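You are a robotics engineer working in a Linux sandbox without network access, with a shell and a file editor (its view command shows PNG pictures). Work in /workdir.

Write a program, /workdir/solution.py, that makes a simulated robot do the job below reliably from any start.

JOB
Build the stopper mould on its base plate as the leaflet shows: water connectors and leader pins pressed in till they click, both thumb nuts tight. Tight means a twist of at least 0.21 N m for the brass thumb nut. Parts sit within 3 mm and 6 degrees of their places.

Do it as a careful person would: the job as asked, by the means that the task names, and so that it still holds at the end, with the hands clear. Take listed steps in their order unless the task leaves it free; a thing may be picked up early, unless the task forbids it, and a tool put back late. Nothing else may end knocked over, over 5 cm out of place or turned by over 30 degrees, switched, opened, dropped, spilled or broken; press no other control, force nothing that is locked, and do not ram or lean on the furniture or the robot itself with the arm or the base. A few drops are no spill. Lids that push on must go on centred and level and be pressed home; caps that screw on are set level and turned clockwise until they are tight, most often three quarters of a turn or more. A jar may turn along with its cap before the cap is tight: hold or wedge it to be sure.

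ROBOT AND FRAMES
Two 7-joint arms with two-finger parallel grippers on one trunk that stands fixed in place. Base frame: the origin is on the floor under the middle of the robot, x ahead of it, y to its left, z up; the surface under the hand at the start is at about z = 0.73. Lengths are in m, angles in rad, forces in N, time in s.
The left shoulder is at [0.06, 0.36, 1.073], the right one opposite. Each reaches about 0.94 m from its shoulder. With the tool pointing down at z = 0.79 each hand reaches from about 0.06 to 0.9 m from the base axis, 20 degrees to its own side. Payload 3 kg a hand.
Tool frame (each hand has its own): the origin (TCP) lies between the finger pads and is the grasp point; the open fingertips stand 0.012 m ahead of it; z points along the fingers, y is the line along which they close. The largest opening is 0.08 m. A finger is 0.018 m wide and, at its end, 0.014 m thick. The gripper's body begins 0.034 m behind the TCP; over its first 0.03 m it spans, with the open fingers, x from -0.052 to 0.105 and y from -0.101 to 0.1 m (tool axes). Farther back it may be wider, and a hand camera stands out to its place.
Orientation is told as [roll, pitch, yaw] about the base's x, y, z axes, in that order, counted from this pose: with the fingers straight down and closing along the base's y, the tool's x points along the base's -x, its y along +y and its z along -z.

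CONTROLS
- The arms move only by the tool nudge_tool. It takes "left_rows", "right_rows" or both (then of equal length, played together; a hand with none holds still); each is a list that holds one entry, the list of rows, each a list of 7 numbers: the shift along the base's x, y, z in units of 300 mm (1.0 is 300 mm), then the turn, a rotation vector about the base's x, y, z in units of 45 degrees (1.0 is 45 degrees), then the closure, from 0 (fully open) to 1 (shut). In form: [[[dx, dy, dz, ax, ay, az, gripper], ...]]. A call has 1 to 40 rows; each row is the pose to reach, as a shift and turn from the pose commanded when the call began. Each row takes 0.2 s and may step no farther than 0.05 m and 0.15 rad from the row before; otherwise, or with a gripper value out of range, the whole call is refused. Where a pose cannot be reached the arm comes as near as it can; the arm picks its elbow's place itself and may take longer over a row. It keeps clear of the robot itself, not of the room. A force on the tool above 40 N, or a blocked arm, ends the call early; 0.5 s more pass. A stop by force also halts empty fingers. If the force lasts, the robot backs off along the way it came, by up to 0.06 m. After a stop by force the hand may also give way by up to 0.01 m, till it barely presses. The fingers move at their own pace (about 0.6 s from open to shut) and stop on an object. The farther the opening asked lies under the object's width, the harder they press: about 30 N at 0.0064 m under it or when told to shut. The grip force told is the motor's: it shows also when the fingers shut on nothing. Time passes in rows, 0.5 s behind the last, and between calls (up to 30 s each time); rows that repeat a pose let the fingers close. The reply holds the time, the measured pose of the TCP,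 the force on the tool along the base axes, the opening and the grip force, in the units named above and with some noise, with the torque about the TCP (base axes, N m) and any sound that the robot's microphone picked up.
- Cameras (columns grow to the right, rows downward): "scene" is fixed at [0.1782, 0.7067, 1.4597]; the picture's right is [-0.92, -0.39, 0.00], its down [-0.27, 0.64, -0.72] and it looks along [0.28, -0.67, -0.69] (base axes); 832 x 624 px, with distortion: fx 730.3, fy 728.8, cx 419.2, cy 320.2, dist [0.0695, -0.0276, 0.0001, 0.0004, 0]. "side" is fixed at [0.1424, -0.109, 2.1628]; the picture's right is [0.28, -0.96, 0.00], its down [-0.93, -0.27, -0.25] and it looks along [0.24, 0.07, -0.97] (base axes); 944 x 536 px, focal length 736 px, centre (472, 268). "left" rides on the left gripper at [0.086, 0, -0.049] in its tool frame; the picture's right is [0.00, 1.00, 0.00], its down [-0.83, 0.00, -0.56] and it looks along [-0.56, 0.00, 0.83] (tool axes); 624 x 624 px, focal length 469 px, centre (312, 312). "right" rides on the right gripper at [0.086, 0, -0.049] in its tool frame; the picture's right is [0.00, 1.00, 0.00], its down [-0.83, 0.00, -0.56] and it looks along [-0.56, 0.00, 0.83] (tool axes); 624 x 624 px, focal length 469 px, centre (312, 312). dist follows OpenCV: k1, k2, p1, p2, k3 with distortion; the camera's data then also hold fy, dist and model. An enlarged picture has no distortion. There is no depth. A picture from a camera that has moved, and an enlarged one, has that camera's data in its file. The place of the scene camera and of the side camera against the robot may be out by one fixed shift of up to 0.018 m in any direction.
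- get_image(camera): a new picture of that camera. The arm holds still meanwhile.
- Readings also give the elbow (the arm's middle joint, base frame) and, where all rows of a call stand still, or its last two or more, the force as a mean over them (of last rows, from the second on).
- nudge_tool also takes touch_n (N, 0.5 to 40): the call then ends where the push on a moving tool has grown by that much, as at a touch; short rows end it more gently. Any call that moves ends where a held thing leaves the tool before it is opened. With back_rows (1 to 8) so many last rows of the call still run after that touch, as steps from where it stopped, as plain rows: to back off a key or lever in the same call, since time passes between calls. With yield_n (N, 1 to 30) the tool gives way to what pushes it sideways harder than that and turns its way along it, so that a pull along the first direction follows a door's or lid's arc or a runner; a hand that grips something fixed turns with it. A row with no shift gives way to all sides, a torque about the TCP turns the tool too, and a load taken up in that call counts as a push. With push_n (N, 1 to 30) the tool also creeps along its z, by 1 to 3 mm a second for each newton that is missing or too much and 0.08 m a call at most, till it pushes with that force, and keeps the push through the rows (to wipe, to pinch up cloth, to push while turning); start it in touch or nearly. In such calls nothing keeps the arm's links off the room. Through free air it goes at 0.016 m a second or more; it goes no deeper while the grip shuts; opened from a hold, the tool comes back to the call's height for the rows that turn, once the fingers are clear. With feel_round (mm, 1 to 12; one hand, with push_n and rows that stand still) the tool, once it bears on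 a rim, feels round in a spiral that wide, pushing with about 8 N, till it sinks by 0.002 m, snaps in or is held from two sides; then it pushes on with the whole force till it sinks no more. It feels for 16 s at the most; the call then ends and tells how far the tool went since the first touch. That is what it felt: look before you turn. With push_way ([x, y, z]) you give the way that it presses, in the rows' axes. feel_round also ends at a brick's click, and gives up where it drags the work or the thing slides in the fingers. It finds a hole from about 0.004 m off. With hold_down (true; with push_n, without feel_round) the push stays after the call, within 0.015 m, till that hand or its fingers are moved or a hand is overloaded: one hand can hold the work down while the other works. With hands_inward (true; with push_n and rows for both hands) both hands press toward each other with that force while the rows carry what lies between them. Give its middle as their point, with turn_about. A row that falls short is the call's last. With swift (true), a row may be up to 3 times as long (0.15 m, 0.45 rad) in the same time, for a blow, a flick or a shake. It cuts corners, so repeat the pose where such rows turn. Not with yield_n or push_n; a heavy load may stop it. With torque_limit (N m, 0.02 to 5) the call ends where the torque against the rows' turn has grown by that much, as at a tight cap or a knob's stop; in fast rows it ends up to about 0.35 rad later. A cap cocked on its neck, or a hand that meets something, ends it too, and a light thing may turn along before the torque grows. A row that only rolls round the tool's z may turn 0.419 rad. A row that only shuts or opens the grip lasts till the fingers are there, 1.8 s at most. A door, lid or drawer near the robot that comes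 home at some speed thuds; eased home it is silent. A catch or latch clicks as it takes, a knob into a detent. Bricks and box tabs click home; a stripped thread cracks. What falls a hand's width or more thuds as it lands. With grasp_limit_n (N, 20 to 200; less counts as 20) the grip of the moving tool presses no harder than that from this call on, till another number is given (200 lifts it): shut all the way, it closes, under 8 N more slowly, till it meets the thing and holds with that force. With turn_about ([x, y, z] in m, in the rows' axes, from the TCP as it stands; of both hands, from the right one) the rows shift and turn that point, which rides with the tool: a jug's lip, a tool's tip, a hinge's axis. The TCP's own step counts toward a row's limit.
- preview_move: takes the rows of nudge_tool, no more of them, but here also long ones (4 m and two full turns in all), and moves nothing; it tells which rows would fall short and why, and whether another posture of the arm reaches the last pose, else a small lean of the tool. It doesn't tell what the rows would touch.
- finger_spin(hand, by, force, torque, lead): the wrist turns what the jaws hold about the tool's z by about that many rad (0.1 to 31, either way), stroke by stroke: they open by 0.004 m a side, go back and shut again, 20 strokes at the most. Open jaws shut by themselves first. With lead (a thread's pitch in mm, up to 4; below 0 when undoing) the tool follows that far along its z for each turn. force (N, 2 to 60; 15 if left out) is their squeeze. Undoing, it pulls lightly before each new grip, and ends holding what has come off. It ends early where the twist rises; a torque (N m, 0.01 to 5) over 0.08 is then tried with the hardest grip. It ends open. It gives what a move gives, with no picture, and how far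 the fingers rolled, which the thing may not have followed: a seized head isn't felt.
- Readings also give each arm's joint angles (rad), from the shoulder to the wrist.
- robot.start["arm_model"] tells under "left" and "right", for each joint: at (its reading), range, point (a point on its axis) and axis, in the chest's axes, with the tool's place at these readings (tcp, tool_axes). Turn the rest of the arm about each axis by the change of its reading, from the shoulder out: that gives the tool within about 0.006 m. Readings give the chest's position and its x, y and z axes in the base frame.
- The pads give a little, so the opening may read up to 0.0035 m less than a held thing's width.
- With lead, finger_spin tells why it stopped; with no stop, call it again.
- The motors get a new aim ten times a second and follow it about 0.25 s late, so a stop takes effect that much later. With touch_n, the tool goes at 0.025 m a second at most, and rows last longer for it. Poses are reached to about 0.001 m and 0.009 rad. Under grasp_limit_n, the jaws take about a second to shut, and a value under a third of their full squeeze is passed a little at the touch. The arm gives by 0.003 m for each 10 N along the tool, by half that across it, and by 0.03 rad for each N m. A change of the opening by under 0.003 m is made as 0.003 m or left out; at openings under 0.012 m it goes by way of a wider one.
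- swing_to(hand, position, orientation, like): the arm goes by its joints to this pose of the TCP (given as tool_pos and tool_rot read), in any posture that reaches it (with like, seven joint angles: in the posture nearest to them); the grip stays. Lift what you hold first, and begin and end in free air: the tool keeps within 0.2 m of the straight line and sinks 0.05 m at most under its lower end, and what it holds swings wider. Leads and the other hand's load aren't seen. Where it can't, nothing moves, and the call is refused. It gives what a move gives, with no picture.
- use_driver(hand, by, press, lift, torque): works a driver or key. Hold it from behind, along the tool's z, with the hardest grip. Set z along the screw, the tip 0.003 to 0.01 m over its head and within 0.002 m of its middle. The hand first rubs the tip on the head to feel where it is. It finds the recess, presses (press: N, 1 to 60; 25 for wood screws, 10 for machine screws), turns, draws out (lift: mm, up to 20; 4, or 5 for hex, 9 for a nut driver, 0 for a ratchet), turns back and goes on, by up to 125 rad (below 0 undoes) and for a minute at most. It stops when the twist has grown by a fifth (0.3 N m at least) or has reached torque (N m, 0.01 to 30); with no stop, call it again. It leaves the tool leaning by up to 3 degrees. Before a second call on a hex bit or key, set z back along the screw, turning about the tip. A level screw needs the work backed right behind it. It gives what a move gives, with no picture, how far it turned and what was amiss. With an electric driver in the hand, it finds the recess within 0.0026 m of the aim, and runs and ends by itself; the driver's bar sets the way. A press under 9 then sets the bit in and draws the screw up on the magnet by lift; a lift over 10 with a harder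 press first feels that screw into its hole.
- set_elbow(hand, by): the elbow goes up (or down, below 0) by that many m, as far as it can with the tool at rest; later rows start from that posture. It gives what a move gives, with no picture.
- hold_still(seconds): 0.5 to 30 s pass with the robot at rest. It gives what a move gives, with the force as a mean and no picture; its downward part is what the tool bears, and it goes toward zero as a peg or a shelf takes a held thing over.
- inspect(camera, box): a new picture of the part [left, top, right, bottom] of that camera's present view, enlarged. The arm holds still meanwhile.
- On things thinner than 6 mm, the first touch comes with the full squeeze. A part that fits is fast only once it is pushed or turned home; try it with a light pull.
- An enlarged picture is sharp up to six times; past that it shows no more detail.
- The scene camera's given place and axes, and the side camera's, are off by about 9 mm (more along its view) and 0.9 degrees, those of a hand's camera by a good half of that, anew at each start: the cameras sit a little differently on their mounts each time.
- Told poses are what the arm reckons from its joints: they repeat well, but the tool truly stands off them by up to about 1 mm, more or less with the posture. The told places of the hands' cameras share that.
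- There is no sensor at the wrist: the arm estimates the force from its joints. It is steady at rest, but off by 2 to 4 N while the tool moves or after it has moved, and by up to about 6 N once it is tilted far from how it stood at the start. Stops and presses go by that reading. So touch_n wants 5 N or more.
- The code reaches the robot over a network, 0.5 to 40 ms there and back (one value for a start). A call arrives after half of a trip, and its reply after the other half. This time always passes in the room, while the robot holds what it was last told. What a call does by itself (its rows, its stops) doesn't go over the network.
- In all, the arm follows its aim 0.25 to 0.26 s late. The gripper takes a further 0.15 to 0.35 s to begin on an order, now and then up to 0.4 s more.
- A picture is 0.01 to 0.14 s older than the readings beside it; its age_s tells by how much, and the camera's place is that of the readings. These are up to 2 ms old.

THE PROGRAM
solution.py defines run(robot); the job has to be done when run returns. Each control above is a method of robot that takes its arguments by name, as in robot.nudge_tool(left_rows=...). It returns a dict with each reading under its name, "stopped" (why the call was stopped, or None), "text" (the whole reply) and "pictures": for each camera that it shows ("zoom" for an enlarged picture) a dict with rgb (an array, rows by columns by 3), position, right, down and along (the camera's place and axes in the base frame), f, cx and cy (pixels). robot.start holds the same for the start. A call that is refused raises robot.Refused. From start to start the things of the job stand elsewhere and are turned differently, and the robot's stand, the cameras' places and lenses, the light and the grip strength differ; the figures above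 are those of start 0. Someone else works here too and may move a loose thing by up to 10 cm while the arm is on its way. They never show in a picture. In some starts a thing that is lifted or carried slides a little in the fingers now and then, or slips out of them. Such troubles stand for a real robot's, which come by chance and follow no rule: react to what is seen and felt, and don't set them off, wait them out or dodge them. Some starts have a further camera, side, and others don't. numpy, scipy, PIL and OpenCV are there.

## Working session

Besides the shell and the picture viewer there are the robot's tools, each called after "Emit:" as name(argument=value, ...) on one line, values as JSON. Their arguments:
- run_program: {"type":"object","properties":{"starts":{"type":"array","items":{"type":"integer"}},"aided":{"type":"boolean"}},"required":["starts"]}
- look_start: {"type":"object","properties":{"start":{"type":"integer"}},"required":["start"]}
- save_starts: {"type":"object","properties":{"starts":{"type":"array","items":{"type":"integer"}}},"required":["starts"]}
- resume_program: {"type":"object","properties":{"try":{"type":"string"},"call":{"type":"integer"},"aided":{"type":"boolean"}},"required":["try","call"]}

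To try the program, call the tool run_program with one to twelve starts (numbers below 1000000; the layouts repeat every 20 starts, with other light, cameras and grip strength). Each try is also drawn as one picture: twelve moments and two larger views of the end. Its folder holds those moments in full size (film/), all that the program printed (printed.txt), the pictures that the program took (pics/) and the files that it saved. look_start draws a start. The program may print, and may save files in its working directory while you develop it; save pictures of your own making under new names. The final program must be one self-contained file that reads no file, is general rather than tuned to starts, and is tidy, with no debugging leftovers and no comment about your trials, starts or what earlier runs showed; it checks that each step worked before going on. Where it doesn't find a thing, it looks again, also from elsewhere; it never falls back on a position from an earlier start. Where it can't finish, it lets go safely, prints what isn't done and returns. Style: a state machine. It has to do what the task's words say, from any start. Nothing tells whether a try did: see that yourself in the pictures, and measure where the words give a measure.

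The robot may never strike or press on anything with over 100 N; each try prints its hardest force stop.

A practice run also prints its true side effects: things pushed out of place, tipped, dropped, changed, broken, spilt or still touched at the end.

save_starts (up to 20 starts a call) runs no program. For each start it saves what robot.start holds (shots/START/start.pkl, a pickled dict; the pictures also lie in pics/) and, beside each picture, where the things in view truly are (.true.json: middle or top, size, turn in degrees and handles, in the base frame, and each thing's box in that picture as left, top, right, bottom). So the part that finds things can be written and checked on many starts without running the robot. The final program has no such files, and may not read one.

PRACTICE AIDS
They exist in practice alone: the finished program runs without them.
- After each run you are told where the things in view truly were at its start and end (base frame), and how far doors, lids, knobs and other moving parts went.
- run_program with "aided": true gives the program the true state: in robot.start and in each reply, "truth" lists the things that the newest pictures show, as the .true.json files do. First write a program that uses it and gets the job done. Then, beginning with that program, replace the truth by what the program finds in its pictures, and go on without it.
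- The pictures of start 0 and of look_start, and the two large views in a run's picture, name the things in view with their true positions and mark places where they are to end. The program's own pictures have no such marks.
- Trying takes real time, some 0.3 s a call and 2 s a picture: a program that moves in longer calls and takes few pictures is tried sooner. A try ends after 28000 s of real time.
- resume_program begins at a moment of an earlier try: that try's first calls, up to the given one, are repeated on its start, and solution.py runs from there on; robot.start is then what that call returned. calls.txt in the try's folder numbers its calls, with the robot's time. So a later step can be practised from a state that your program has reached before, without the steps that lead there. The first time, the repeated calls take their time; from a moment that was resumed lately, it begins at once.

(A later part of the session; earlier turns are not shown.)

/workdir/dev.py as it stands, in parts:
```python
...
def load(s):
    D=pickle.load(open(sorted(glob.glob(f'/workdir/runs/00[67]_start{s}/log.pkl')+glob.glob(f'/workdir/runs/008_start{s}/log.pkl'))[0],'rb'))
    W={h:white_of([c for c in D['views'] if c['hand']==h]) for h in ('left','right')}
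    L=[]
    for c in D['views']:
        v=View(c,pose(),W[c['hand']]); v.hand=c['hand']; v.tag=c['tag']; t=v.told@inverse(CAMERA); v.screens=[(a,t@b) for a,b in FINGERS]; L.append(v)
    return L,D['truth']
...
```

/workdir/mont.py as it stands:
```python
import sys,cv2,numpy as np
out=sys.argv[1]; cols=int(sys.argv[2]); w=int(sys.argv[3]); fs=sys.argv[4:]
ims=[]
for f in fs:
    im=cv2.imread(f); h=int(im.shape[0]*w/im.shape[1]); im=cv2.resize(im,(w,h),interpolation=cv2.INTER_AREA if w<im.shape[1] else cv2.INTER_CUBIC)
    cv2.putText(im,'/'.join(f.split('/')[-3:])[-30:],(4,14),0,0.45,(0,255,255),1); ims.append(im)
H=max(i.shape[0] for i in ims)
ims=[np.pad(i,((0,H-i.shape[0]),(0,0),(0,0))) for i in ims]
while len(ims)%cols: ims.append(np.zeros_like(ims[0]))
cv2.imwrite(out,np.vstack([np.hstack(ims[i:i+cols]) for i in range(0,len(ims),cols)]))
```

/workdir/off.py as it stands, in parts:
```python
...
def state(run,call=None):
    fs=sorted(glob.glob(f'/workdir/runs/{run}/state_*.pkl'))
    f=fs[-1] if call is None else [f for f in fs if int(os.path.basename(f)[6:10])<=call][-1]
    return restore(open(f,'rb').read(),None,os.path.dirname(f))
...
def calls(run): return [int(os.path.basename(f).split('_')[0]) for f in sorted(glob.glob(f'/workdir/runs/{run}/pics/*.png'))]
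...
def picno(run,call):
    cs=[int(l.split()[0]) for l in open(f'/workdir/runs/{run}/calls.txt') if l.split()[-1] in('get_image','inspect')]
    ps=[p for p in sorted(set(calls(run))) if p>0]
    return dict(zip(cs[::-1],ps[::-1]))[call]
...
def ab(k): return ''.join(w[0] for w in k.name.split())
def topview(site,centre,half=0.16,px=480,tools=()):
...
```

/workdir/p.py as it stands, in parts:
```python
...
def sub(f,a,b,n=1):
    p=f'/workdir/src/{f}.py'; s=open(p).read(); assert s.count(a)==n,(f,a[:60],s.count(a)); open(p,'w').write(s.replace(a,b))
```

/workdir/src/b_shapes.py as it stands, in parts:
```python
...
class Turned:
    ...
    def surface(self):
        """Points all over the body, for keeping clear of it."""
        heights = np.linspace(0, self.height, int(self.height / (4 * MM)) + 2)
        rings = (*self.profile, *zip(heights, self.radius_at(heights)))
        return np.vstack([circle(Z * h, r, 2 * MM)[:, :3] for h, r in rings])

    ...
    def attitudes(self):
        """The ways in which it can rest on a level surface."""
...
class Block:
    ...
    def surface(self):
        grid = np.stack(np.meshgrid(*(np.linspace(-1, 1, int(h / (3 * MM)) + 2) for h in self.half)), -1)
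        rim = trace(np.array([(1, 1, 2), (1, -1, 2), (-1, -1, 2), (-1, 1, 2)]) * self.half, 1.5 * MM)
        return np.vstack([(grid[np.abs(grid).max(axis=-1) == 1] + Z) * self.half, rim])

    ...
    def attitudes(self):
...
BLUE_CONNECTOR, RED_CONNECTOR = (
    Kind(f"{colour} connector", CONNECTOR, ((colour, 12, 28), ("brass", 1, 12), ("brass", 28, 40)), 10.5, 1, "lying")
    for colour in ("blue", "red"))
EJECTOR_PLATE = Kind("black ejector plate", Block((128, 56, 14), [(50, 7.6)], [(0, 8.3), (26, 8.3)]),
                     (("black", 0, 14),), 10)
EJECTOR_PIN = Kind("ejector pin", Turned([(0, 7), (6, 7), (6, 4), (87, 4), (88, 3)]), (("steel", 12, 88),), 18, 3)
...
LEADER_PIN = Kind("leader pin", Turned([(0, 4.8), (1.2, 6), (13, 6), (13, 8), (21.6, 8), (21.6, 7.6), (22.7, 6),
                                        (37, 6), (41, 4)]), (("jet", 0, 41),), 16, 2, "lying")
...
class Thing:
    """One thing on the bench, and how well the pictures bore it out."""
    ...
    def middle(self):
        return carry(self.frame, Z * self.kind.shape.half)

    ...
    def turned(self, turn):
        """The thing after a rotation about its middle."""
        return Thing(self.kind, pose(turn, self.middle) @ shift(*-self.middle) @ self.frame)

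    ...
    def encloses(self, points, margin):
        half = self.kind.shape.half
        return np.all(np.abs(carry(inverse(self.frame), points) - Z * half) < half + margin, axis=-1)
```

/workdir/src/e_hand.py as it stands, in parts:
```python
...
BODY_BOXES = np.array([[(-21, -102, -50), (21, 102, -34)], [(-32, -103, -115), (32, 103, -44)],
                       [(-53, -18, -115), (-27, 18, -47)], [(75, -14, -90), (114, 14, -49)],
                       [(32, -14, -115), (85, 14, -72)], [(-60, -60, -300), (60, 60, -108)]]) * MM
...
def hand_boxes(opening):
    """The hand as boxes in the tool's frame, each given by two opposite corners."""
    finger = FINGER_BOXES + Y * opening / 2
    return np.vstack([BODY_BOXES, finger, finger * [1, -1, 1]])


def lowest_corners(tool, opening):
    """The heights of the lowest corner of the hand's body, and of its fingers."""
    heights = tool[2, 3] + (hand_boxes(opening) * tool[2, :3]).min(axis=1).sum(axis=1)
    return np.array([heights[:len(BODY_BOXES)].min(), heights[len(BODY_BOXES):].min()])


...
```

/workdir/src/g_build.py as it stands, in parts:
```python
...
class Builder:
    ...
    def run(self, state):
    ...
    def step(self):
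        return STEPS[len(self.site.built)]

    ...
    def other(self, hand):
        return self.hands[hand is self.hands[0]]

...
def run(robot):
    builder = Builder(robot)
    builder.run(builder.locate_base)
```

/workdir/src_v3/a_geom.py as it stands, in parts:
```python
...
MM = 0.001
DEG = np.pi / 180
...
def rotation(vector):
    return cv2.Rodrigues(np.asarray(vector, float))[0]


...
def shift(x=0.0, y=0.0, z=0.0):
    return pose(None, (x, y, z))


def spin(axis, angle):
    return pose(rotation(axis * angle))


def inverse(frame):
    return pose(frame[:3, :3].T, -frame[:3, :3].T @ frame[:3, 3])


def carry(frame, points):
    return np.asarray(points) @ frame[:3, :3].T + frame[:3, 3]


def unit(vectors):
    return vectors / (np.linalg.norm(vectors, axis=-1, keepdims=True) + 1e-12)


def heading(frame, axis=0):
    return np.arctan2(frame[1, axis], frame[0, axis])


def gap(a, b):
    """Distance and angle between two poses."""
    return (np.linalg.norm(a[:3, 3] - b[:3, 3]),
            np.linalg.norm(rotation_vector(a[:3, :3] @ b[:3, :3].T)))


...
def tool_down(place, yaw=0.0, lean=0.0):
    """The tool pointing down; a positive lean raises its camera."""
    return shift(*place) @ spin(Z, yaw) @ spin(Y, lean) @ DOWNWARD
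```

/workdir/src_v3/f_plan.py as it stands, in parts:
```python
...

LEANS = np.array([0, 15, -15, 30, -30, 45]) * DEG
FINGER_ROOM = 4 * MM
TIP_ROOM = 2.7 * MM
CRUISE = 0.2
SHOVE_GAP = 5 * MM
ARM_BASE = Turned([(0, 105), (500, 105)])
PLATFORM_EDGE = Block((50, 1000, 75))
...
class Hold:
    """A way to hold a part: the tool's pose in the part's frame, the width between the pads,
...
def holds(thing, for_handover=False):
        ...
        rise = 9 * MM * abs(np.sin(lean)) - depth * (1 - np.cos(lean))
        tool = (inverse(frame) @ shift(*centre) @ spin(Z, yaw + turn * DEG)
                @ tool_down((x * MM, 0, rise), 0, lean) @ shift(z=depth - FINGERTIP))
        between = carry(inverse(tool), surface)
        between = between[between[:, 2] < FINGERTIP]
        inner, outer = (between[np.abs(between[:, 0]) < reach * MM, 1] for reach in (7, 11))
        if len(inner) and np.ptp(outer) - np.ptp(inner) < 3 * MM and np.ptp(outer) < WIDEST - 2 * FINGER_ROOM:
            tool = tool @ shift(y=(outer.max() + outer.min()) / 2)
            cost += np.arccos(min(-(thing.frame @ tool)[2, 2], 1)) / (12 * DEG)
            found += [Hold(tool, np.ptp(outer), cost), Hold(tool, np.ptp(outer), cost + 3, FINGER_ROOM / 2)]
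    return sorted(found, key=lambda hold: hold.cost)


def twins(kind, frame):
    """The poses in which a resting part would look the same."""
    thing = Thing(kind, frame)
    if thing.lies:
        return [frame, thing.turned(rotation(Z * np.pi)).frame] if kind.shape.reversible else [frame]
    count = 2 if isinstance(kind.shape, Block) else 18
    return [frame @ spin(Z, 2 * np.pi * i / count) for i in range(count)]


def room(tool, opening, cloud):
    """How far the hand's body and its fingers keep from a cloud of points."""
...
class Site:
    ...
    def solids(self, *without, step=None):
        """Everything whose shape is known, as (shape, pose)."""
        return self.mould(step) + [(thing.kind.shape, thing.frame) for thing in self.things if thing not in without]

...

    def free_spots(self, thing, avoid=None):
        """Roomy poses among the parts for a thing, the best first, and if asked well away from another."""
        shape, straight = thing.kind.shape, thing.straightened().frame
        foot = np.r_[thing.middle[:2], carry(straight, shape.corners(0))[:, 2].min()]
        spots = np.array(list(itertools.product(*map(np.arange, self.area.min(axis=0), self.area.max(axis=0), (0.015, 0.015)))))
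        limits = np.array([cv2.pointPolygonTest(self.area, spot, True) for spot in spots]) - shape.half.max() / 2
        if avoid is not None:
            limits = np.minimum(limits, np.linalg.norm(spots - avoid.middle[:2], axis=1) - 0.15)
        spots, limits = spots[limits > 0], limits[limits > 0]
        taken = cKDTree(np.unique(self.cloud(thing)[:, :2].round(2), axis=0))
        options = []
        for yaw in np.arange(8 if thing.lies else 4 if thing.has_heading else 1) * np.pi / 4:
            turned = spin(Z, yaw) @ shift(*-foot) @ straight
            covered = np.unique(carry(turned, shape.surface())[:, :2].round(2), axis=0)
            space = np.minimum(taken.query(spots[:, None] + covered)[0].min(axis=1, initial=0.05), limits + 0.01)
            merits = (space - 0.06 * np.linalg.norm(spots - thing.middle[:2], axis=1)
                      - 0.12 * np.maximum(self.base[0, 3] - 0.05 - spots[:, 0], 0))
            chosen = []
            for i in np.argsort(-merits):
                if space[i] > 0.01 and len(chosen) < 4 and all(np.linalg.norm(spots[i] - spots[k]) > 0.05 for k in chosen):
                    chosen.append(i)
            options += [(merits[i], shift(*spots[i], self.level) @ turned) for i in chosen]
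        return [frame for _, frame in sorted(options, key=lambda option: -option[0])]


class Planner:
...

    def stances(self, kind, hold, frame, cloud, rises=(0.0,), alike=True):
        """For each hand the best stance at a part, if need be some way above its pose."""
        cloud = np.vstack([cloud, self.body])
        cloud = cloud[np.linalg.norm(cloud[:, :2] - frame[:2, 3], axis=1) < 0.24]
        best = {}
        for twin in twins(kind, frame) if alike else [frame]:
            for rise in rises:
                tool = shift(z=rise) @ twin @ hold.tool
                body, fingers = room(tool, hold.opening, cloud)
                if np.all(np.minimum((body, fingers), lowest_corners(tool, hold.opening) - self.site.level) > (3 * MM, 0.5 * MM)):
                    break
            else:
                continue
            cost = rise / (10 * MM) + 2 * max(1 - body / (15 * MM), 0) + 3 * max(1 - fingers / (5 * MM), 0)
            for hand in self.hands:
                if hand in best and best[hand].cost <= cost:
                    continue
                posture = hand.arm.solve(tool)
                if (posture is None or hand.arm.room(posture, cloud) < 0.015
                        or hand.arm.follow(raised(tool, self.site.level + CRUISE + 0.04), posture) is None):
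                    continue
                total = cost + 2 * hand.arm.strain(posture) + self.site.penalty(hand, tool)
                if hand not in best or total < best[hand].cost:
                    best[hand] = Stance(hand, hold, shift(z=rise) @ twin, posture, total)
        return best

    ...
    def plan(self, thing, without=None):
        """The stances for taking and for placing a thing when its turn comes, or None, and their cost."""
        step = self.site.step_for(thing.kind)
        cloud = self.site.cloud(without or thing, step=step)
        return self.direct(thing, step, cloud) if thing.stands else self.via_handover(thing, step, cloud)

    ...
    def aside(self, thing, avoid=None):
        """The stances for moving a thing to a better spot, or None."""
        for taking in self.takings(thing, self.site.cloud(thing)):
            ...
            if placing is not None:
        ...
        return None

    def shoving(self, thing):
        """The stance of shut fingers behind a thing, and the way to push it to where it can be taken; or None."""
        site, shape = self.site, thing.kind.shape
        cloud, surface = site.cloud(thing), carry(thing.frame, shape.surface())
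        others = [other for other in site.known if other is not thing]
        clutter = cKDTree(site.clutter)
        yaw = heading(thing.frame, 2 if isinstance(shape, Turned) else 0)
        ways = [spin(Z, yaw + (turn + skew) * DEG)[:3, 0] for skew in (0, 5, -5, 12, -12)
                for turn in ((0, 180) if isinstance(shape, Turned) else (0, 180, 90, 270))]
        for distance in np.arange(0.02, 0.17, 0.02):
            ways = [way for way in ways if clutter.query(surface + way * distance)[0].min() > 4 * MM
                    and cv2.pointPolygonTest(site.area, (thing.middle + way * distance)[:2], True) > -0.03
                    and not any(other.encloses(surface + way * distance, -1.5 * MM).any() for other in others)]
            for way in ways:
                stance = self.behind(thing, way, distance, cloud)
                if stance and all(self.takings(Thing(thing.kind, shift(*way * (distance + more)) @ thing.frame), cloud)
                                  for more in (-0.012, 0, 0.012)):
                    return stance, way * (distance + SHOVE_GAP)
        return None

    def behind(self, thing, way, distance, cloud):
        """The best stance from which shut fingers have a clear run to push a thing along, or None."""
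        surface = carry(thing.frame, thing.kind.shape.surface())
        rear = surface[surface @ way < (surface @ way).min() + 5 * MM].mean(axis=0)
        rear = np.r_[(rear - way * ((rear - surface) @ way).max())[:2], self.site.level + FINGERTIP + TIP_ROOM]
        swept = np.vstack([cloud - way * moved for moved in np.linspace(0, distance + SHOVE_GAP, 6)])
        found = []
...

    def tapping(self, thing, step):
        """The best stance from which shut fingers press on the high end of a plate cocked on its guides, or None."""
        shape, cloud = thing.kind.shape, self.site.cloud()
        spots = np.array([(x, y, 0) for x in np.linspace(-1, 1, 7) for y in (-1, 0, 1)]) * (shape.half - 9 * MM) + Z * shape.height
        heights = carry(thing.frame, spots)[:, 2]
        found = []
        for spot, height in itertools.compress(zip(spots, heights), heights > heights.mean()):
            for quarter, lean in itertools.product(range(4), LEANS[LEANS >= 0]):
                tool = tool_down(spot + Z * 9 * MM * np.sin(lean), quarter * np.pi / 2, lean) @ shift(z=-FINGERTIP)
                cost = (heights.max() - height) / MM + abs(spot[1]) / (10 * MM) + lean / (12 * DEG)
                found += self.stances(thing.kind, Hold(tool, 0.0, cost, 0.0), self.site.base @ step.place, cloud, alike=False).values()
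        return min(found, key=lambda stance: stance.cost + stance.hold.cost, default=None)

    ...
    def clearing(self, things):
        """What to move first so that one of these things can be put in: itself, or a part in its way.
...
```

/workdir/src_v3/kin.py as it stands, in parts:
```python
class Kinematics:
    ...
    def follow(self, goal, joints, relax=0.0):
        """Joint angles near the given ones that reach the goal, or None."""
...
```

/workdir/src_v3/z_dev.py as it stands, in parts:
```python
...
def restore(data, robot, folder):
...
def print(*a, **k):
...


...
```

```bash
cd /workdir && cp -r src src_v4 && cat > pstress.py <<'EOF'
"""offline planner stress: pstress.py first last  (seeds)"""
import sys,os
os.environ['OMP_NUM_THREADS']='1'; os.environ['OPENBLAS_NUM_THREADS']='1'
exec(open('/workdir/off.py').read())
cv2.setNumThreads(1)
RUNS=['032_start51','032_start52','032_start53','032_start55','032_start57','032_start58','032_start62','029_start43','029_start44','029_start46','029_start47','029_start48','029_start49','029_start50']
def heightmap(site):
    cell=0.002; lo=site.base[:2,3]-[0.4,0.7]; H=np.full((450,700),site.level,np.float32)
    for shape,frame in site.solids():
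        p=carry(frame,shape.surface()); 
        if isinstance(shape,Block):
            m=np.zeros(H.shape,np.uint8); cv2.fillConvexPoly(m,cv2.convexHull(np.rint((p[:,:2]-lo)/cell).astype(np.int32)[:,::-1].copy()),1); H[m>0]=np.maximum(H[m>0],p[:,2].max())
        else:
            ij=np.rint((p[:,:2]-lo)/cell).astype(int); np.maximum.at(H,tuple(ij.T),p[:,2])
    p=site.clutter; ij=np.rint((p[:,:2]-lo)/cell).astype(int); ok=(ij>=0).all(1)&(ij<H.shape).all(1)
    C=np.full(H.shape,site.level,np.float32); np.maximum.at(C,tuple(ij[ok].T),p[ok,2]); C=cv2.dilate(C,np.ones((7,7)))
    H=np.maximum(H,C)
    def at(p):
        ij=np.clip(np.rint((p[...,:2]-lo)/cell).astype(int),0,np.array(H.shape)-1); return H[ij[...,0],ij[...,1]]
    return at
def case(seed):
    r=np.random.default_rng(seed); run=RUNS[r.integers(len(RUNS))]
    f=r.choice(sorted(glob.glob(f'/workdir/runs/{run}/state_*_take.pkl'))); b=restore(open(f,'rb').read(),None,os.path.dirname(f))
    site=b.site; old=b.thing; kind=old.kind; shape=kind.shape
    if kind is not b.step.kind: return None
    site.things.remove(old); at=heightmap(site); S=shape.surface()
    for _ in range(300):
        att=shape.attitudes(); names=list(att); w=np.array([{'lying':5,'upright':2 if isinstance(shape,Block) else 0 if kind in (EJECTOR_PIN,BLUE_CONNECTOR,RED_CONNECTOR,LEADER_PIN) else 1}.get(n,0 if kind in (BLUE_CONNECTOR,RED_CONNECTOR,LEADER_PIN) else 1) for n in names],float)
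        name=r.choice(names,p=w/w.sum()); s=r.choice([0,r.random(),1]); p=old.middle[:2]*(1-s)+site.base[:2,3]*s+r.normal(size=2)*0.05
        fr=shift(*p,site.level)@spin(Z,r.random()*2*np.pi)@att[name]; t=Thing(kind,fr,0.8)
        def need(t):
            P=carry(t.frame,S); return (at(P)-P[:,2]).max()
        how='free'
        if need(t)>1e-4:
            opts=[t.turned(rotation(X*a+Y*c)) for a in np.arange(-0.6,0.61,0.04) for c in np.arange(-0.6,0.61,0.04)]
            t=min(opts,key=need); z=need(t); t=Thing(kind,shift(z=z)@t.frame,0.8); tilt=gap(t.frame,fr)[1]
            if tilt>0.55 or t.middle[2]-site.level>0.05 or (isinstance(shape,Turned) and kind is not EJECTOR_PIN and (tilt>0.1 or abs(z-0.016)>0.004 and abs(z-0.010)>0.002)): continue
            how=f'lean{tilt/DEG:.0f}+{z*1e3:.0f}'
        if isinstance(shape,Turned) and name=='lying' and (how=='free' or kind is not EJECTOR_PIN) and r.random()<0.8:
            d=np.cross(Z,unit(t.frame[:3,2]*[1,1,0]))*r.choice([-1,1]); hit=False
            for i in range(150):
                n=Thing(kind,shift(*d*0.001)@t.frame,0.8)
                if need(n)<1e-3:
                    P=carry(n.frame,S)
                    if np.min(at(n.middle)-P[:,2].min())<-0.004 and how!='free': break
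                    t=n; continue
                hit=True
                alt=[Thing(kind,shift(*d*0.001)@t.turned(rotation(Z*a)).frame,0.8) for a in (0.03,-0.03,0.1,-0.1,0.2,-0.2)]
                alt=[a for a in alt if need(a)<1e-3]
                if not alt: break
                t=alt[0]; d=np.cross(Z,unit(t.frame[:3,2]*[1,1,0]))*np.sign(np.cross(Z,t.frame[:3,2])@d)
            how+='/hit' if hit else '/rolled'
        if t.middle[0]>site.base[0,3]-0.2: break
    site.things.append(t)
    return b,t,f"{seed} {run[4:]} step {len(site.built)} {ab(kind)} {name} {how} at {np.round((t.middle-site.base[:3,3])*1e3)[:2]}"
def verdict(b,t):
    P=b.planner
    if P.plan(t)[0]: return 'plan'
    if P.aside(t): return 'aside'
    if P.shoving(t): return 'shove'
    c=P.clearing([t])
    return 'NONE'+('(clear %s)'%ab(c[0].kind) if c else '')
if __name__=='__main__':
    for seed in (range(int(sys.argv[1]),int(sys.argv[2])) if len(sys.argv)==3 else map(int,sys.argv[1].split(','))):
        c=case(seed)
        if c:
            t0=time.time(); v=verdict(*c[:2]); print(c[2],v,f'{time.time()-t0:.0f}s',flush=True)
            if v.startswith('NONE'): cv2.imwrite(f'/workdir/v/ps_{seed}.png',topview(c[0].site,c[1].middle,0.13,400))
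EOF
(timeout 540 python3 pstress.py 0 100 > v/ps_a.txt 2>&1 &) ; timeout 540 python3 pstress.py 100 200 > v/ps_b.txt 2>&1; cat v/ps_a.txt v/ps_b.txt | grep -v " plan " ; cat v/ps_a.txt v/ps_b.txt | wc -l
```

```text
2 start48 step 3 ep lying free/hit at [ 50. -96.] aside 4s
3 start48 step 0 bc lying free/hit at [164. -62.] aside 4s
8 start47 step 5 ep lying free/hit at [114.  33.] aside 4s
15 start50 step 13 lp lying free at [ 72. -31.] aside 4s
18 start49 step 7 rs lying free/hit at [58. 38.] aside 5s
20 start49 step 4 ep lying free at [ 151. -292.] aside 3s
23 start51 step 13 lp lying free/hit at [  24. -293.] aside 3s
24 start58 step 4 ep lying lean20+28 at [ 22. -67.] aside 5s
28 start46 step 16 cc lying free at [145.  64.] aside 2s
32 start49 step 1 rc lying free/hit at [ -70. -288.] aside 1s
33 start49 step 8 rs lying free/hit at [-93.  67.] aside 5s
34 start51 step 0 bc lying lean5+16/rolled at [-79. -68.] aside 3s
37 start53 step 13 lp lying free/hit at [ 54. -68.] aside 8s
38 start55 step 8 rs lying free/hit at [194.  41.] aside 4s
40 start43 step 14 cc lying free/hit at [ 124. -295.] aside 1s
41 start46 step 19 tn lying free/hit at [-120. -512.] aside 7s
42 start52 step 15 cc lying free/hit at [  21. -281.] aside 1s
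48 start52 step 7 rs lying free/hit at [58. 30.] aside 5s
51 start58 step 18 tn lying free/hit at [  58. -112.] aside 6s
52 start50 step 12 lp lying free/hit at [146. 156.] NONE(clear bcp) 20s
53 start47 step 0 bc lying free/rolled at [ 188. -208.] NONE 11s
54 start57 step 4 ep lying lean21+28 at [-26.  65.] aside 5s
56 start58 step 13 lp lying free/hit at [-87.   7.] aside 4s
57 start51 step 13 lp lying free at [  10. -183.] aside 5s
61 start58 step 5 ep lying lean15+41 at [-47. -28.] aside 3s
64 start43 step 18 tn lying free/rolled at [ -21. -422.] aside 2s
65 start53 step 1 rc lying free/rolled at [210. -51.] aside 2s
68 start62 step 8 rs lying free/hit at [58. 45.] aside 5s
69 start51 step 12 lp lying free/hit at [210. -16.] aside 6s
71 start50 step 5 ep lying lean23+28 at [-13. -63.] aside 6s
73 start48 step 8 rs lying free/hit at [  18. -301.] aside 5s
75 start46 step 4 ep lying lean11+23 at [-42. -29.] aside 7s
81 start51 step 8 rs lying free/hit at [  56. -148.] aside 5s
82 start47 step 19 tn lying free/rolled at [  35. -459.] aside 4s
83 start47 step 5 ep lying free/hit at [153.  -8.] aside 4s
85 start46 step 0 bc lying free/hit at [190.  47.] NONE(clear cc) 18s
86 start50 step 12 lp lying free/hit at [182.  86.] aside 3s
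102 start62 step 1 rc lying free/hit at [ 54. 105.] aside 5s
104 start46 step 16 cc lying free/hit at [55. 27.] NONE 36s
108 start51 step 16 cc lying free at [103. 208.] aside 2s
111 start62 step 1 rc lying free/hit at [ 63. 147.] aside 2s
115 start44 step 13 lp lying free/hit at [ 127. -152.] aside 2s
118 start58 step 18 tn lying free/hit at [  50. -131.] aside 6s
123 start51 step 13 lp lying free/hit at [ -37. -251.] aside 2s
126 start57 step 0 bc lying free/hit at [-160. -194.] aside 1s
131 start62 step 12 lp lying free/hit at [54. -2.] NONE(clear cc) 39s
132 start48 step 1 rc lying free at [ 84. -88.] aside 1s
133 start43 step 19 tn lying free at [73. 39.] aside 6s
134 start47 step 19 tn lying free/hit at [  18. -218.] aside 3s
141 start58 step 13 lp lying free/rolled at [-106.   -2.] aside 3s
142 start51 step 0 bc lying lean5+16/hit at [-1. 33.] aside 3s
143 start49 step 7 rs lying lean5+16/hit at [-14.  95.] aside 14s
148 start52 step 12 lp lying free/rolled at [  27. -353.] aside 2s
160 start51 step 11 scp upright lean23+11 at [ 48. 136.] NONE(clear bcp) 29s
162 start43 step 0 bc lying free/hit at [ 119. -294.] aside 5s
163 start62 step 15 cc lying free/hit at [180. -30.] NONE 17s
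164 start43 step 0 bc lying free/rolled at [ 195. -335.] aside 2s
167 start47 step 1 rc lying free/hit at [  99. -166.] aside 2s
170 start48 step 15 cc lying free/hit at [ -14. -133.] aside 7s
171 start48 step 1 rc lying free/hit at [66. 77.] aside 2s
179 start50 step 18 tn lying free/rolled at [  -5. -436.] aside 3s
181 start46 step 15 cc lying free/hit at [-89.  -5.] aside 3s
184 start58 step 0 bc lying free/hit at [224.  10.] aside 2s
187 start44 step 4 ep lying lean14+14 at [ 121. -218.] aside 5s
188 start58 step 0 bc lying free/hit at [139. -11.] aside 1s
191 start52 step 19 tn lying free/hit at [  18. -248.] aside 2s
194 start50 step 16 cc lying free/hit at [-89. -69.] aside 3s
196 start55 step 18 tn lying free/hit at [ -91. -221.] aside 4s
198 start58 step 15 cc lying free/hit at [ -61. -471.] aside 2s
199 start58 step 12 lp lying free/hit at [  22. -291.] aside 1s
188
```

```bash
cd /workdir && (timeout 900 python3 pstress.py 200 330 > v/ps_c.txt 2>&1 &) ; python3 mont.py v/m1.png 4 400 v/ps_52.png v/ps_53.png v/ps_85.png v/ps_104.png v/ps_131.png v/ps_160.png v/ps_163.png
```

```text
(no output)
```

View /workdir/v/m1.png

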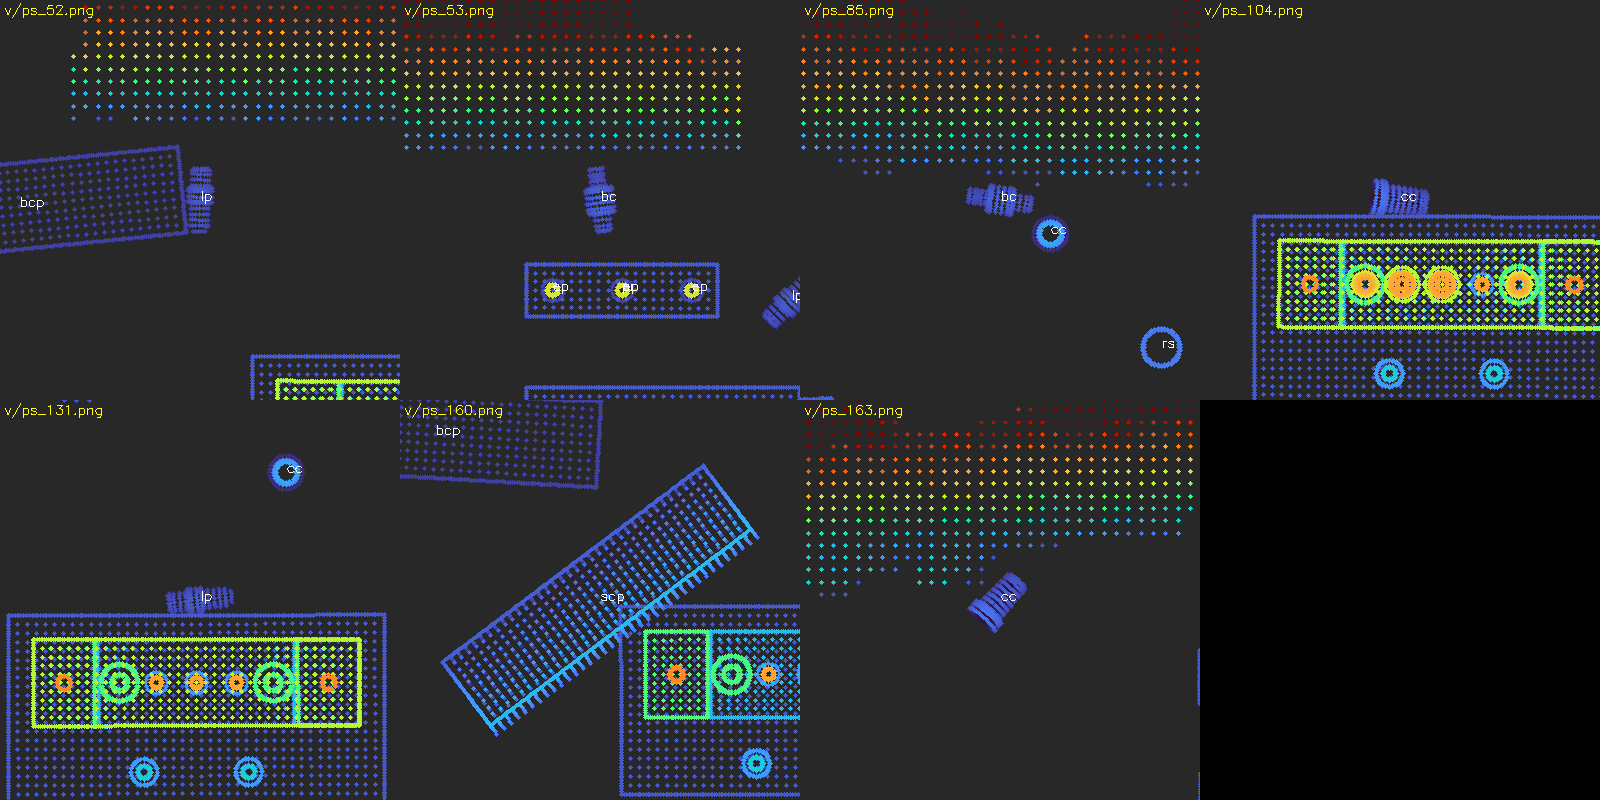

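```bash
cd /workdir && cat src/kin.py && cat p.py && cat v/ps_c.txt | grep NONE; wc -l v/ps_c.txt
```

```text
class Kinematics:
    """One arm's joints, from the model that the robot tells."""

    EASY = np.array([0.3, 0.2, 0.0, 2.0, 0.0, 1.2, -0.8])
    STIFFNESS = np.array([0.25, 0.1, 1.0, 0.1, 0.3, 0.15, 0.05])
    MARGIN = 0.08

    def __init__(self, model, chest):
        self.zero = np.array(model["at"])
        self.low, self.high = np.array(model["range"]).T
        self.points = np.array(model["point"]) + chest
        self.axes = unit(np.array(model["axis"]))
        turn = Rotation.from_matrix(np.array(model["tool_axes"]).T).as_matrix()
        self.tool = pose(turn, np.array(model["tcp"]) + chest)

    def forward(self, joints):
        """The tool's pose, and each joint's point and axis."""
        turn, place = np.eye(3), np.zeros(3)
        points, axes = np.zeros((7, 3)), np.zeros((7, 3))
        for i, angle in enumerate(joints - self.zero):
            points[i], axes[i] = turn @ self.points[i] + place, turn @ self.axes[i]
            turn = turn @ rotation(self.axes[i] * angle)
            place = points[i] - turn @ self.points[i]
        return pose(turn, place) @ self.tool, points, axes

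    def follow(self, goal, joints, relax=0.0):
        """Joint angles near the given ones that reach the goal, or None."""
        low, high = self.low + self.MARGIN, self.high - self.MARGIN
        joints = np.clip(joints, low, high)
        for step in range(40):
            tool, points, axes = self.forward(joints)
            error = np.r_[goal[:3, 3] - tool[:3, 3],
                          0.3 * cv2.Rodrigues(goal[:3, :3] @ tool[:3, :3].T)[0][:, 0]]
            pull = relax * self.STIFFNESS * (self.EASY - joints) * (step < 20)
            if np.linalg.norm(error) < 3e-4 and not pull.any():
                return joints
            jacobian = np.vstack([np.cross(axes, tool[:3, 3] - points).T, 0.3 * axes.T])
            free = np.ones(7)
            for _ in range(2):
                active = jacobian * free
                change = pull * free + active.T @ np.linalg.solve(
                    active @ active.T + 2e-4 * np.eye(6), error - active @ pull)
                free = free * ((joints + change > low) & (joints + change < high))
                if free.all():
                    break
            joints = np.clip(joints + change * min(1, 0.5 / (np.abs(change).max() + 1e-9)), low, high)
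        return None

    def strain(self, joints):
        """How far a posture is from an easy one, and how near the joints' ends."""
        room = np.minimum(joints - self.low, self.high - joints)
        return (self.STIFFNESS @ (joints - self.EASY) ** 2
                + 8 * np.sum(np.maximum(0.4 - room, 0) ** 2) + 3 * max(0.9 - joints[3], 0))

    def room(self, joints, cloud):
        """How far the forearm and the wrist keep from a cloud of points."""
        _, points, axes = self.forward(joints)
        forearm = points[4] + np.outer((0, 0.2, 0.4), points[3] - points[4])
        balls = (forearm[:, None] + np.outer((-0.07, 0, 0.07), axes[5])).reshape(-1, 3)
        cloud = cloud[cloud[:, 2] > balls[:, 2].min() - 0.08]
        return np.linalg.norm(cloud[:, None] - balls, axis=2).min(initial=1) - 0.06

    def solve(self, goal):
        """The easiest posture that reaches the goal, or None."""
        offset = goal[:2, 3] - self.points[0, :2]
        swing = np.arctan2(offset[1], offset[0]) * self.axes[0, 2]
        found = []
        for forearm in (0.0,) if goal[2, 2] < -0.9 else (0.0, 1.2, -1.2):
            seed = np.array([swing, 0.3, 0.0, 2.0, forearm, 1.2, -0.8])
            tool, _, axes = self.forward(seed)
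            rest = tool[:3, :3].T @ align(goal[:3, 2], tool[:3, 2]) @ goal[:3, 0]
            seed[6] += np.arctan2(rest[1], rest[0]) * np.sign(axes[6] @ tool[:3, 2])
            for relax in (0.5, 0.0):
                joints = self.follow(goal, seed, relax)
                if joints is not None:
                    found.append(joints)
                    break
        return min(found, key=self.strain, default=None)

import re
def sub(f,a,b,n=1):
    p=f'/workdir/src/{f}.py'; s=open(p).read(); assert s.count(a)==n,(f,a[:60],s.count(a)); open(p,'w').write(s.replace(a,b))
201 start57 step 19 tn lying free/hit at [59. 34.] NONE 33s
13 v/ps_c.txt
```

```bash
cd /workdir && cat > /tmp/pt.py <<'EOF'
exec(open('p.py').read())
s=open('src/f_plan.py').read()
a=s.index('    def shoving(self, thing):'); b=s.index('    def tapping(self')
s=s[:a]+'''    def shoving(self, thing):
        """The stance of shut fingers behind a thing, and the way to push it further into the open; or None."""
        cloud = np.vstack([self.site.cloud(thing), self.body])
        cloud = cloud[np.linalg.norm((cloud - thing.middle)[:, :2], axis=1) < 0.35]
        yaw = heading(thing.frame, 2 if isinstance(thing.kind.shape, Turned) else 0)
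        best, highest = None, 0.0
        for turn in range(16):
            way = spin(Z, yaw + turn * np.pi / 8)[:3, 0]
            merits = self.site.gains(thing, way) - 0.05 * (turn % 4 > 0)
            found = 0
            for hold in shoves(thing, way) if merits.max() > highest + 0.05 else ():
                if found == 8 or merits.max() - 0.03 * hold.cost < highest:
                    break
                tool = thing.frame @ hold.tool
                tools = [shift(*way * SHOVE_STEP * i) @ tool for i in range(merits.argmax() + 1)]
                run = len(list(itertools.takewhile(lambda each: self.is_clear(each, 0.0, cloud), tools)))
                if merits[:run].max(initial=0) - 0.03 * hold.cost > highest:
                    steps = merits[:run].argmax()
                    for stance in self.stances(thing.kind, hold, thing.frame, cloud, alike=False).values():
                        merit = merits[steps] - 0.03 * (hold.cost + stance.cost)
                        found += 1
                        if merit > highest and stance.hand.arm.follow(tools[steps], stance.posture) is not None:
                            best, highest = (stance, way * SHOVE_STEP * steps), merit
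        return best

'''+s[b:]
open('src/f_plan.py','w').write(s)
sub('f_plan','if found == 8 or','if found >= 8 or')
sub('f_plan','''def twins(kind, frame):''','''def shoves(thing, way):
    """The ways to set shut fingers behind a thing so as to push it along a way, cheapest first."""
    surface, across = carry(thing.frame, thing.kind.shape.surface()), np.cross(Z, way)
    fingers = hand_boxes(0)[len(BODY_BOXES):]

    def touch(tool):
        """How far the fingers go till they meet the thing, were they to pass a little higher."""
        ends = (carry(inverse(tool), surface - Z * 3 * MM)[:, None, None] - fingers) / (way @ tool[:3, :3] + 1e-9)
        enter, leave = ends.min(axis=2).max(axis=2), ends.max(axis=2).min(axis=2)
        return enter[enter < leave].min(initial=np.inf)

    heights = np.arange(surface[:, 2].min() + TIP_ROOM, surface[:, 2].max() - 3 * MM, max(np.ptp(surface[:, 2]) / 6, 3 * MM))
    ways = [(abs(side) * 3 + abs(lean) / (25 * DEG) + (turn % 3 > 0) + rank / 2, side, lean, turn, height)
            for side in (0, 0.5, -0.5, 1, -1) for lean in LEANS for turn in range(12) for rank, height in enumerate(heights)]
    for cost, side, lean, turn, height in sorted(ways):
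        tool = tool_down(thing.middle + across * side * np.ptp(surface @ across) / 2, np.arctan2(*way[1::-1]) + turn * np.pi / 6, lean)
        tool = shift(z=height - lowest_corners(tool, 0)[1]) @ tool
        if np.isfinite(reach := touch(tool)):
            yield Hold(inverse(thing.frame) @ shift(*way * (reach - SHOVE_GAP)) @ tool, 0.0, cost, 0.0)


def twins(kind, frame):''')
sub('f_plan','SHOVE_GAP = 5 * MM\n','SHOVE_GAP, SHOVE_STEP = 3 * MM, 10 * MM\n')
sub('f_plan','''    def free_spots(self''','''    def gains(self, thing, way):
        """How much more in the open a thing would be after each step for which it can be pushed along a way."""
        surface, cloud = carry(thing.frame, thing.kind.shape.surface()), self.cloud(thing)
        cloud = cloud[cloud[:, 2] > surface[:, 2].min() + 3 * MM]
        wanted = np.interp(cloud[:, 2] - surface[:, 2].min(), (0.02, 0.05), (0.04, 0.12))
        clutter, others = cKDTree(self.clutter), [other for other in self.known if other is not thing]
        found, limits = [], None
        for moved in np.arange(17) * SHOVE_STEP:
            points, middle = surface + way * moved, thing.middle + way * moved
            margins = np.array([clutter.query(points)[0].min() - 4 * MM, middle[0] - self.base[0, 3] + 0.12,
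                                cv2.pointPolygonTest(self.area, middle[:2], True) + 0.03,
                                -sum(other.encloses(points, -1.5 * MM).sum() for other in others)])
            limits = np.minimum(margins, 0) - MM if limits is None else limits
            if np.any(margins < limits):
                break
            found.append(np.min(np.linalg.norm((cloud - middle)[:, :2], axis=1) / wanted, initial=1) - moved)
        return np.array(found) - found[0]

    def free_spots(self''')
sub('f_plan','''    def stances(self, kind, hold''','''    def is_clear(self, tool, opening, cloud):
        """Whether the hand keeps off the bench and off a cloud of points."""
        return (np.all(lowest_corners(tool, opening) - self.site.level > LEAST_ROOM)
                and np.all(room(tool, opening, cloud) > LEAST_ROOM))

    def stances(self, kind, hold''')
sub('f_plan','''            for rise in rises:
                tool = shift(z=rise) @ twin @ hold.tool
                body, fingers = room(tool, hold.opening, cloud)
                if np.all(np.minimum((body, fingers), lowest_corners(tool, hold.opening) - self.site.level) > (3 * MM, 0.5 * MM)):
                    break
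            else:
                continue
''','''            rise = next((rise for rise in rises if self.is_clear(shift(z=rise) @ twin @ hold.tool, hold.opening, cloud)), None)
            if rise is None:
                continue
            tool = shift(z=rise) @ twin @ hold.tool
            body, fingers = room(tool, hold.opening, cloud)
''')
sub('f_plan','TIP_ROOM = 2.7 * MM\n','TIP_ROOM = 2.7 * MM\nLEAST_ROOM = np.array([3, 0.5]) * MM\n')
sub('f_plan','LEANS = np.array([0, 15, -15, 30, -30, 45]) * DEG','LEANS = np.array([0, 15, -15, -22, 30, -30, 45]) * DEG')
# shallower holds for tilted blocks
sub('f_plan','''    found = []
    for (turn, x, cost), lean in itertools.product(ways, leans):
        rise = 9 * MM * abs(np.sin(lean)) - depth * (1 - np.cos(lean))
''','''    tilted = isinstance(shape, Block) and gap(frame, thing.frame)[1] > 4 * DEG
    lifts = np.arange(0, grip - 4 * MM, 2.5 * MM) if tilted else [0.0]
    found = []
    for (turn, x, cost), lean, lift in itertools.product(ways, leans, lifts):
        rise = lift + 9 * MM * abs(np.sin(lean)) - depth * (1 - np.cos(lean))
''')
sub('f_plan','''            cost += np.arccos(min(-(thing.frame @ tool)[2, 2], 1)) / (12 * DEG)''','''            cost += lift / MM + np.arccos(min(-(thing.frame @ tool)[2, 2], 1)) / (12 * DEG)''')
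EOF
python3 /tmp/pt.py && cat > /tmp/t.py <<'EOF'
exec(open('/workdir/off.py').read())
for run,call,kind in (('032_start54',402,EJECTOR_PIN),('032_start59',322,EJECTOR_PLATE)):
    f=sorted(glob.glob(f'/workdir/runs/{run}/state_{call:04d}_choose.pkl'))[0]
    b=restore(open(f,'rb').read(),None,os.path.dirname(f)); t=[t for t in b.site.things if t.kind is kind][0]
    t0=time.time(); p=b.planner.plan(t); print(run,'plan',p[1],p[0] and (p[0][0].hold.cost,p[0][0].hand.side),time.time()-t0)
    t0=time.time(); r=b.planner.shoving(t); print('shove',time.time()-t0)
    if r:
        s,way=r; print(s.hand.side,s.hold.cost,s.cost,way*1e3,'tool',s.tool[:3,3]*1e3,s.tool[:3,2],'middle',t.middle*1e3,lowest_corners(s.tool,0)-b.site.level)
        cv2.imwrite(f'/workdir/v/ps_{call}.png',topview(b.site,t.middle,0.16,640,[(s.tool,0)]))
EOF
python3 /tmp/t.py
```

```text
032_start54 plan inf None 0.24574971199035645
shove 19.646518230438232
032_start59 plan 10.022377615994188 (np.float64(7.099847077586135), 'left') 1.0477640628814697
shove 5.568013668060303
left 2.6 1.7450757160185852 [10.    0.05  0.  ] tool [539.05  11.32 767.89] [-0.26 -0.   -0.97] middle [573.28  11.48 745.78] [0.07 0.02]
```

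```bash
cd /workdir && cat > /tmp/t.py <<'EOF'
exec(open('/workdir/off.py').read())
np.set_printoptions(precision=2,suppress=True,linewidth=170)
for run,call,kind in (('032_start54',402,EJECTOR_PIN),):
    f=sorted(glob.glob(f'/workdir/runs/{run}/state_{call:04d}_choose.pkl'))[0]
    b=restore(open(f,'rb').read(),None,os.path.dirname(f)); t=[t for t in b.site.things if t.kind is kind][0]
    site=b.site; cloud=site.cloud(t)
    c=site.clutter; c=c[(np.abs(c[:,1]-t.middle[1])<0.06)&(c[:,0]<t.middle[0]+0.06)&(c[:,0]>t.middle[0]-0.03)]
    for x in np.unique(c[:,0]): print('x',round((x-t.middle[0])*1e3),'n',len(np.unique(c[c[:,0]==x,1])),'top',np.round((c[c[:,0]==x,2].max()-site.level)*1e3))
    print(t.middle*1e3,t.frame[:3,2])
    yaw=heading(t.frame,2)
    for turn in range(16):
        way = spin(Z, yaw + turn * np.pi / 8)[:3, 0]; g=site.gains(t,way)
        if g.max()>0.05:
            res=[(h.cost,np.array(room(t.frame@h.tool,0,cloud))*1e3,(lowest_corners(t.frame@h.tool,0)-site.level)*1e3,(t.frame@h.tool)[:3,2],((t.frame@h.tool)[:3,3]-t.middle)*1e3) for h in shoves(t,way)]
            ok=[r for r in res if r[1][0]>3 and r[2][0]>3]
            print(turn,way,g.max(),g.argmax(),len(res),len(ok),sum(r[1][1]>0.5 for r in ok))
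            for r in sorted(ok,key=lambda r:-r[1][1])[:2]: print('    ',*r)
    cv2.imwrite(f'/workdir/v/m1.png',topview(b.site,t.middle,0.2,640))
EOF
python3 /tmp/t.py
```

```text
x 10 n 8 top 39.0
x 18 n 15 top 55.0
x 26 n 15 top 55.0
x 34 n 15 top 71.0
x 42 n 15 top 87.0
x 50 n 15 top 111.0
x 58 n 15 top 111.0
[765.86  82.54 734.83] [-0.07  1.   -0.04]
0 [-0.07  1.    0.  ] 0.06978173489181881 2 1240 50 32
     4.1 [10.24  8.79] [37.45  5.7 ] [ 0.26  0.02 -0.97] [ -2.61 -62.16  14.03]
     3.6 [8.13 8.04] [34.45  2.7 ] [ 0.26  0.02 -0.97] [ -2.6  -62.31  11.03]
1 [-0.45  0.89  0.  ] 0.1986056903644361 6 984 24 1
     6.2 [16.04  0.56] [9.03 8.7 ] [ 0.5  -0.03 -0.87] [  6.43 -61.43  18.  ]
     5.6 [3.33 0.39] [40.45  8.7 ] [ 0.26 -0.02 -0.97] [  6.58 -61.74  17.03]
2 [-0.76  0.66  0.  ] 0.3306791574212371 5 891 17 0
     5.3 [15.82  0.11] [19.31  8.7 ] [ 0.67  0.23 -0.71] [  3.05 -25.56  17.96]
     2.8 [6.16 0.  ] [13.31  2.7 ] [ 0.67  0.23 -0.71] [ 9.01 -7.82 11.96]
3 [-0.95  0.32  0.  ] 0.4899333738867887 6 877 18 0
     2.2 [4.99 0.  ] [3.03 2.7 ] [ 0.49  0.1  -0.87] [10.92 -3.64 12.  ]
     2.7 [9. 0.] [6.03 5.7 ] [ 0.49  0.1  -0.87] [ 7.91 -2.64 15.  ]
4 [-1.   -0.07  0.  ] 0.7133517690830262 9 834 11 0
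     2.7 [7.66 0.  ] [3.03 2.7 ] [ 0.5   0.04 -0.87] [ 15.08 -21.06  12.  ]
     2.88 [6.39 0.  ] [22.92  5.7 ] [ 0.37  0.03 -0.93] [ 11.94 -21.29  14.61]
5 [-0.89 -0.45  0.  ] 0.7494559274274921 9 877 14 0
     4.3 [9.17 0.42] [19.31  8.7 ] [ 0.63  0.32 -0.71] [  0.91 -23.32  17.96]
     2.2 [3.37 0.  ] [3.03 2.7 ] [ 0.5  -0.03 -0.87] [10.7   5.35 12.  ]
6 [-0.66 -0.76  0.  ] 0.7273857273214128 13 891 14 0
     3.3 [7.49 0.  ] [16.31  5.7 ] [ 0.67  0.23 -0.71] [ 3.31  3.81 14.96]
     4.2 [3.16 0.  ] [6.03 5.7 ] [ 0.47  0.16 -0.87] [ 10.46 -14.36  15.  ]
7 [-0.32 -0.95  0.  ] 0.5552195742647752 16 984 17 0
     3.7 [6.31 0.  ] [3.03 2.7 ] [ 0.49  0.1  -0.87] [ 9.7  -5.24 12.  ]
     3.88 [4.07 0.  ] [22.92  5.7 ] [ 0.37  0.08 -0.93] [ 9.23 -6.65 14.61]
8 [ 0.07 -1.    0.  ] 0.0655499987413176 4 1240 27 18
     4.7 [26.87  8.78] [6.03 5.7 ] [ 0.5   0.04 -0.87] [ -5.59 -20.16  15.  ]
     5.3 [7.5  8.49] [16.31  5.7 ] [ 0.71  0.05 -0.71] [ -5.59 -20.16  14.96]
```

```bash
cd /workdir && cat > /tmp/t.py <<'EOF'
exec(open('/workdir/off.py').read())
run='032_start54'; b=state(run,402)
print([l.strip() for l in open(f'runs/{run}/calls.txt')][392:404])
t=[t for t in b.site.things if t.kind is EJECTOR_PIN][0]
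ims=[]
ps=[p for p in sorted(set(calls(run)))]
for c in (397,399,401,402):
    try: n=picno(run,c)
    except KeyError: continue
    f=glob.glob(f'runs/{run}/pics/{n:03d}_*.png')[0]; j=json.load(open(f[:-3]+'json')); print(c,f,j['position'],j['along'])
    ims.append(f)
os.system('python3 mont.py v/m1.png 2 640 '+' '.join(ims[:3])+f' runs/{run}/film/'+sorted(os.listdir(f'runs/{run}/film'))[-1])
EOF
python3 /tmp/t.py
```

```text
['393 651.8 s inspect', '394 653.6 s swing_to', '395 653.6 s inspect', '396 657.2 s swing_to', '397 660.3 s swing_to', '398 660.4 s inspect', '399 664.1 s swing_to', '400 664.1 s inspect', '401 666.8 s swing_to', '402 666.8 s inspect', '403 681.4 s swing_to', '404 682.5 s nudge_tool']
402 runs/032_start54/pics/447_zoom.png [0.4883, 0.0893, 1.0216] [0.696, -0.0027, -0.718]
```

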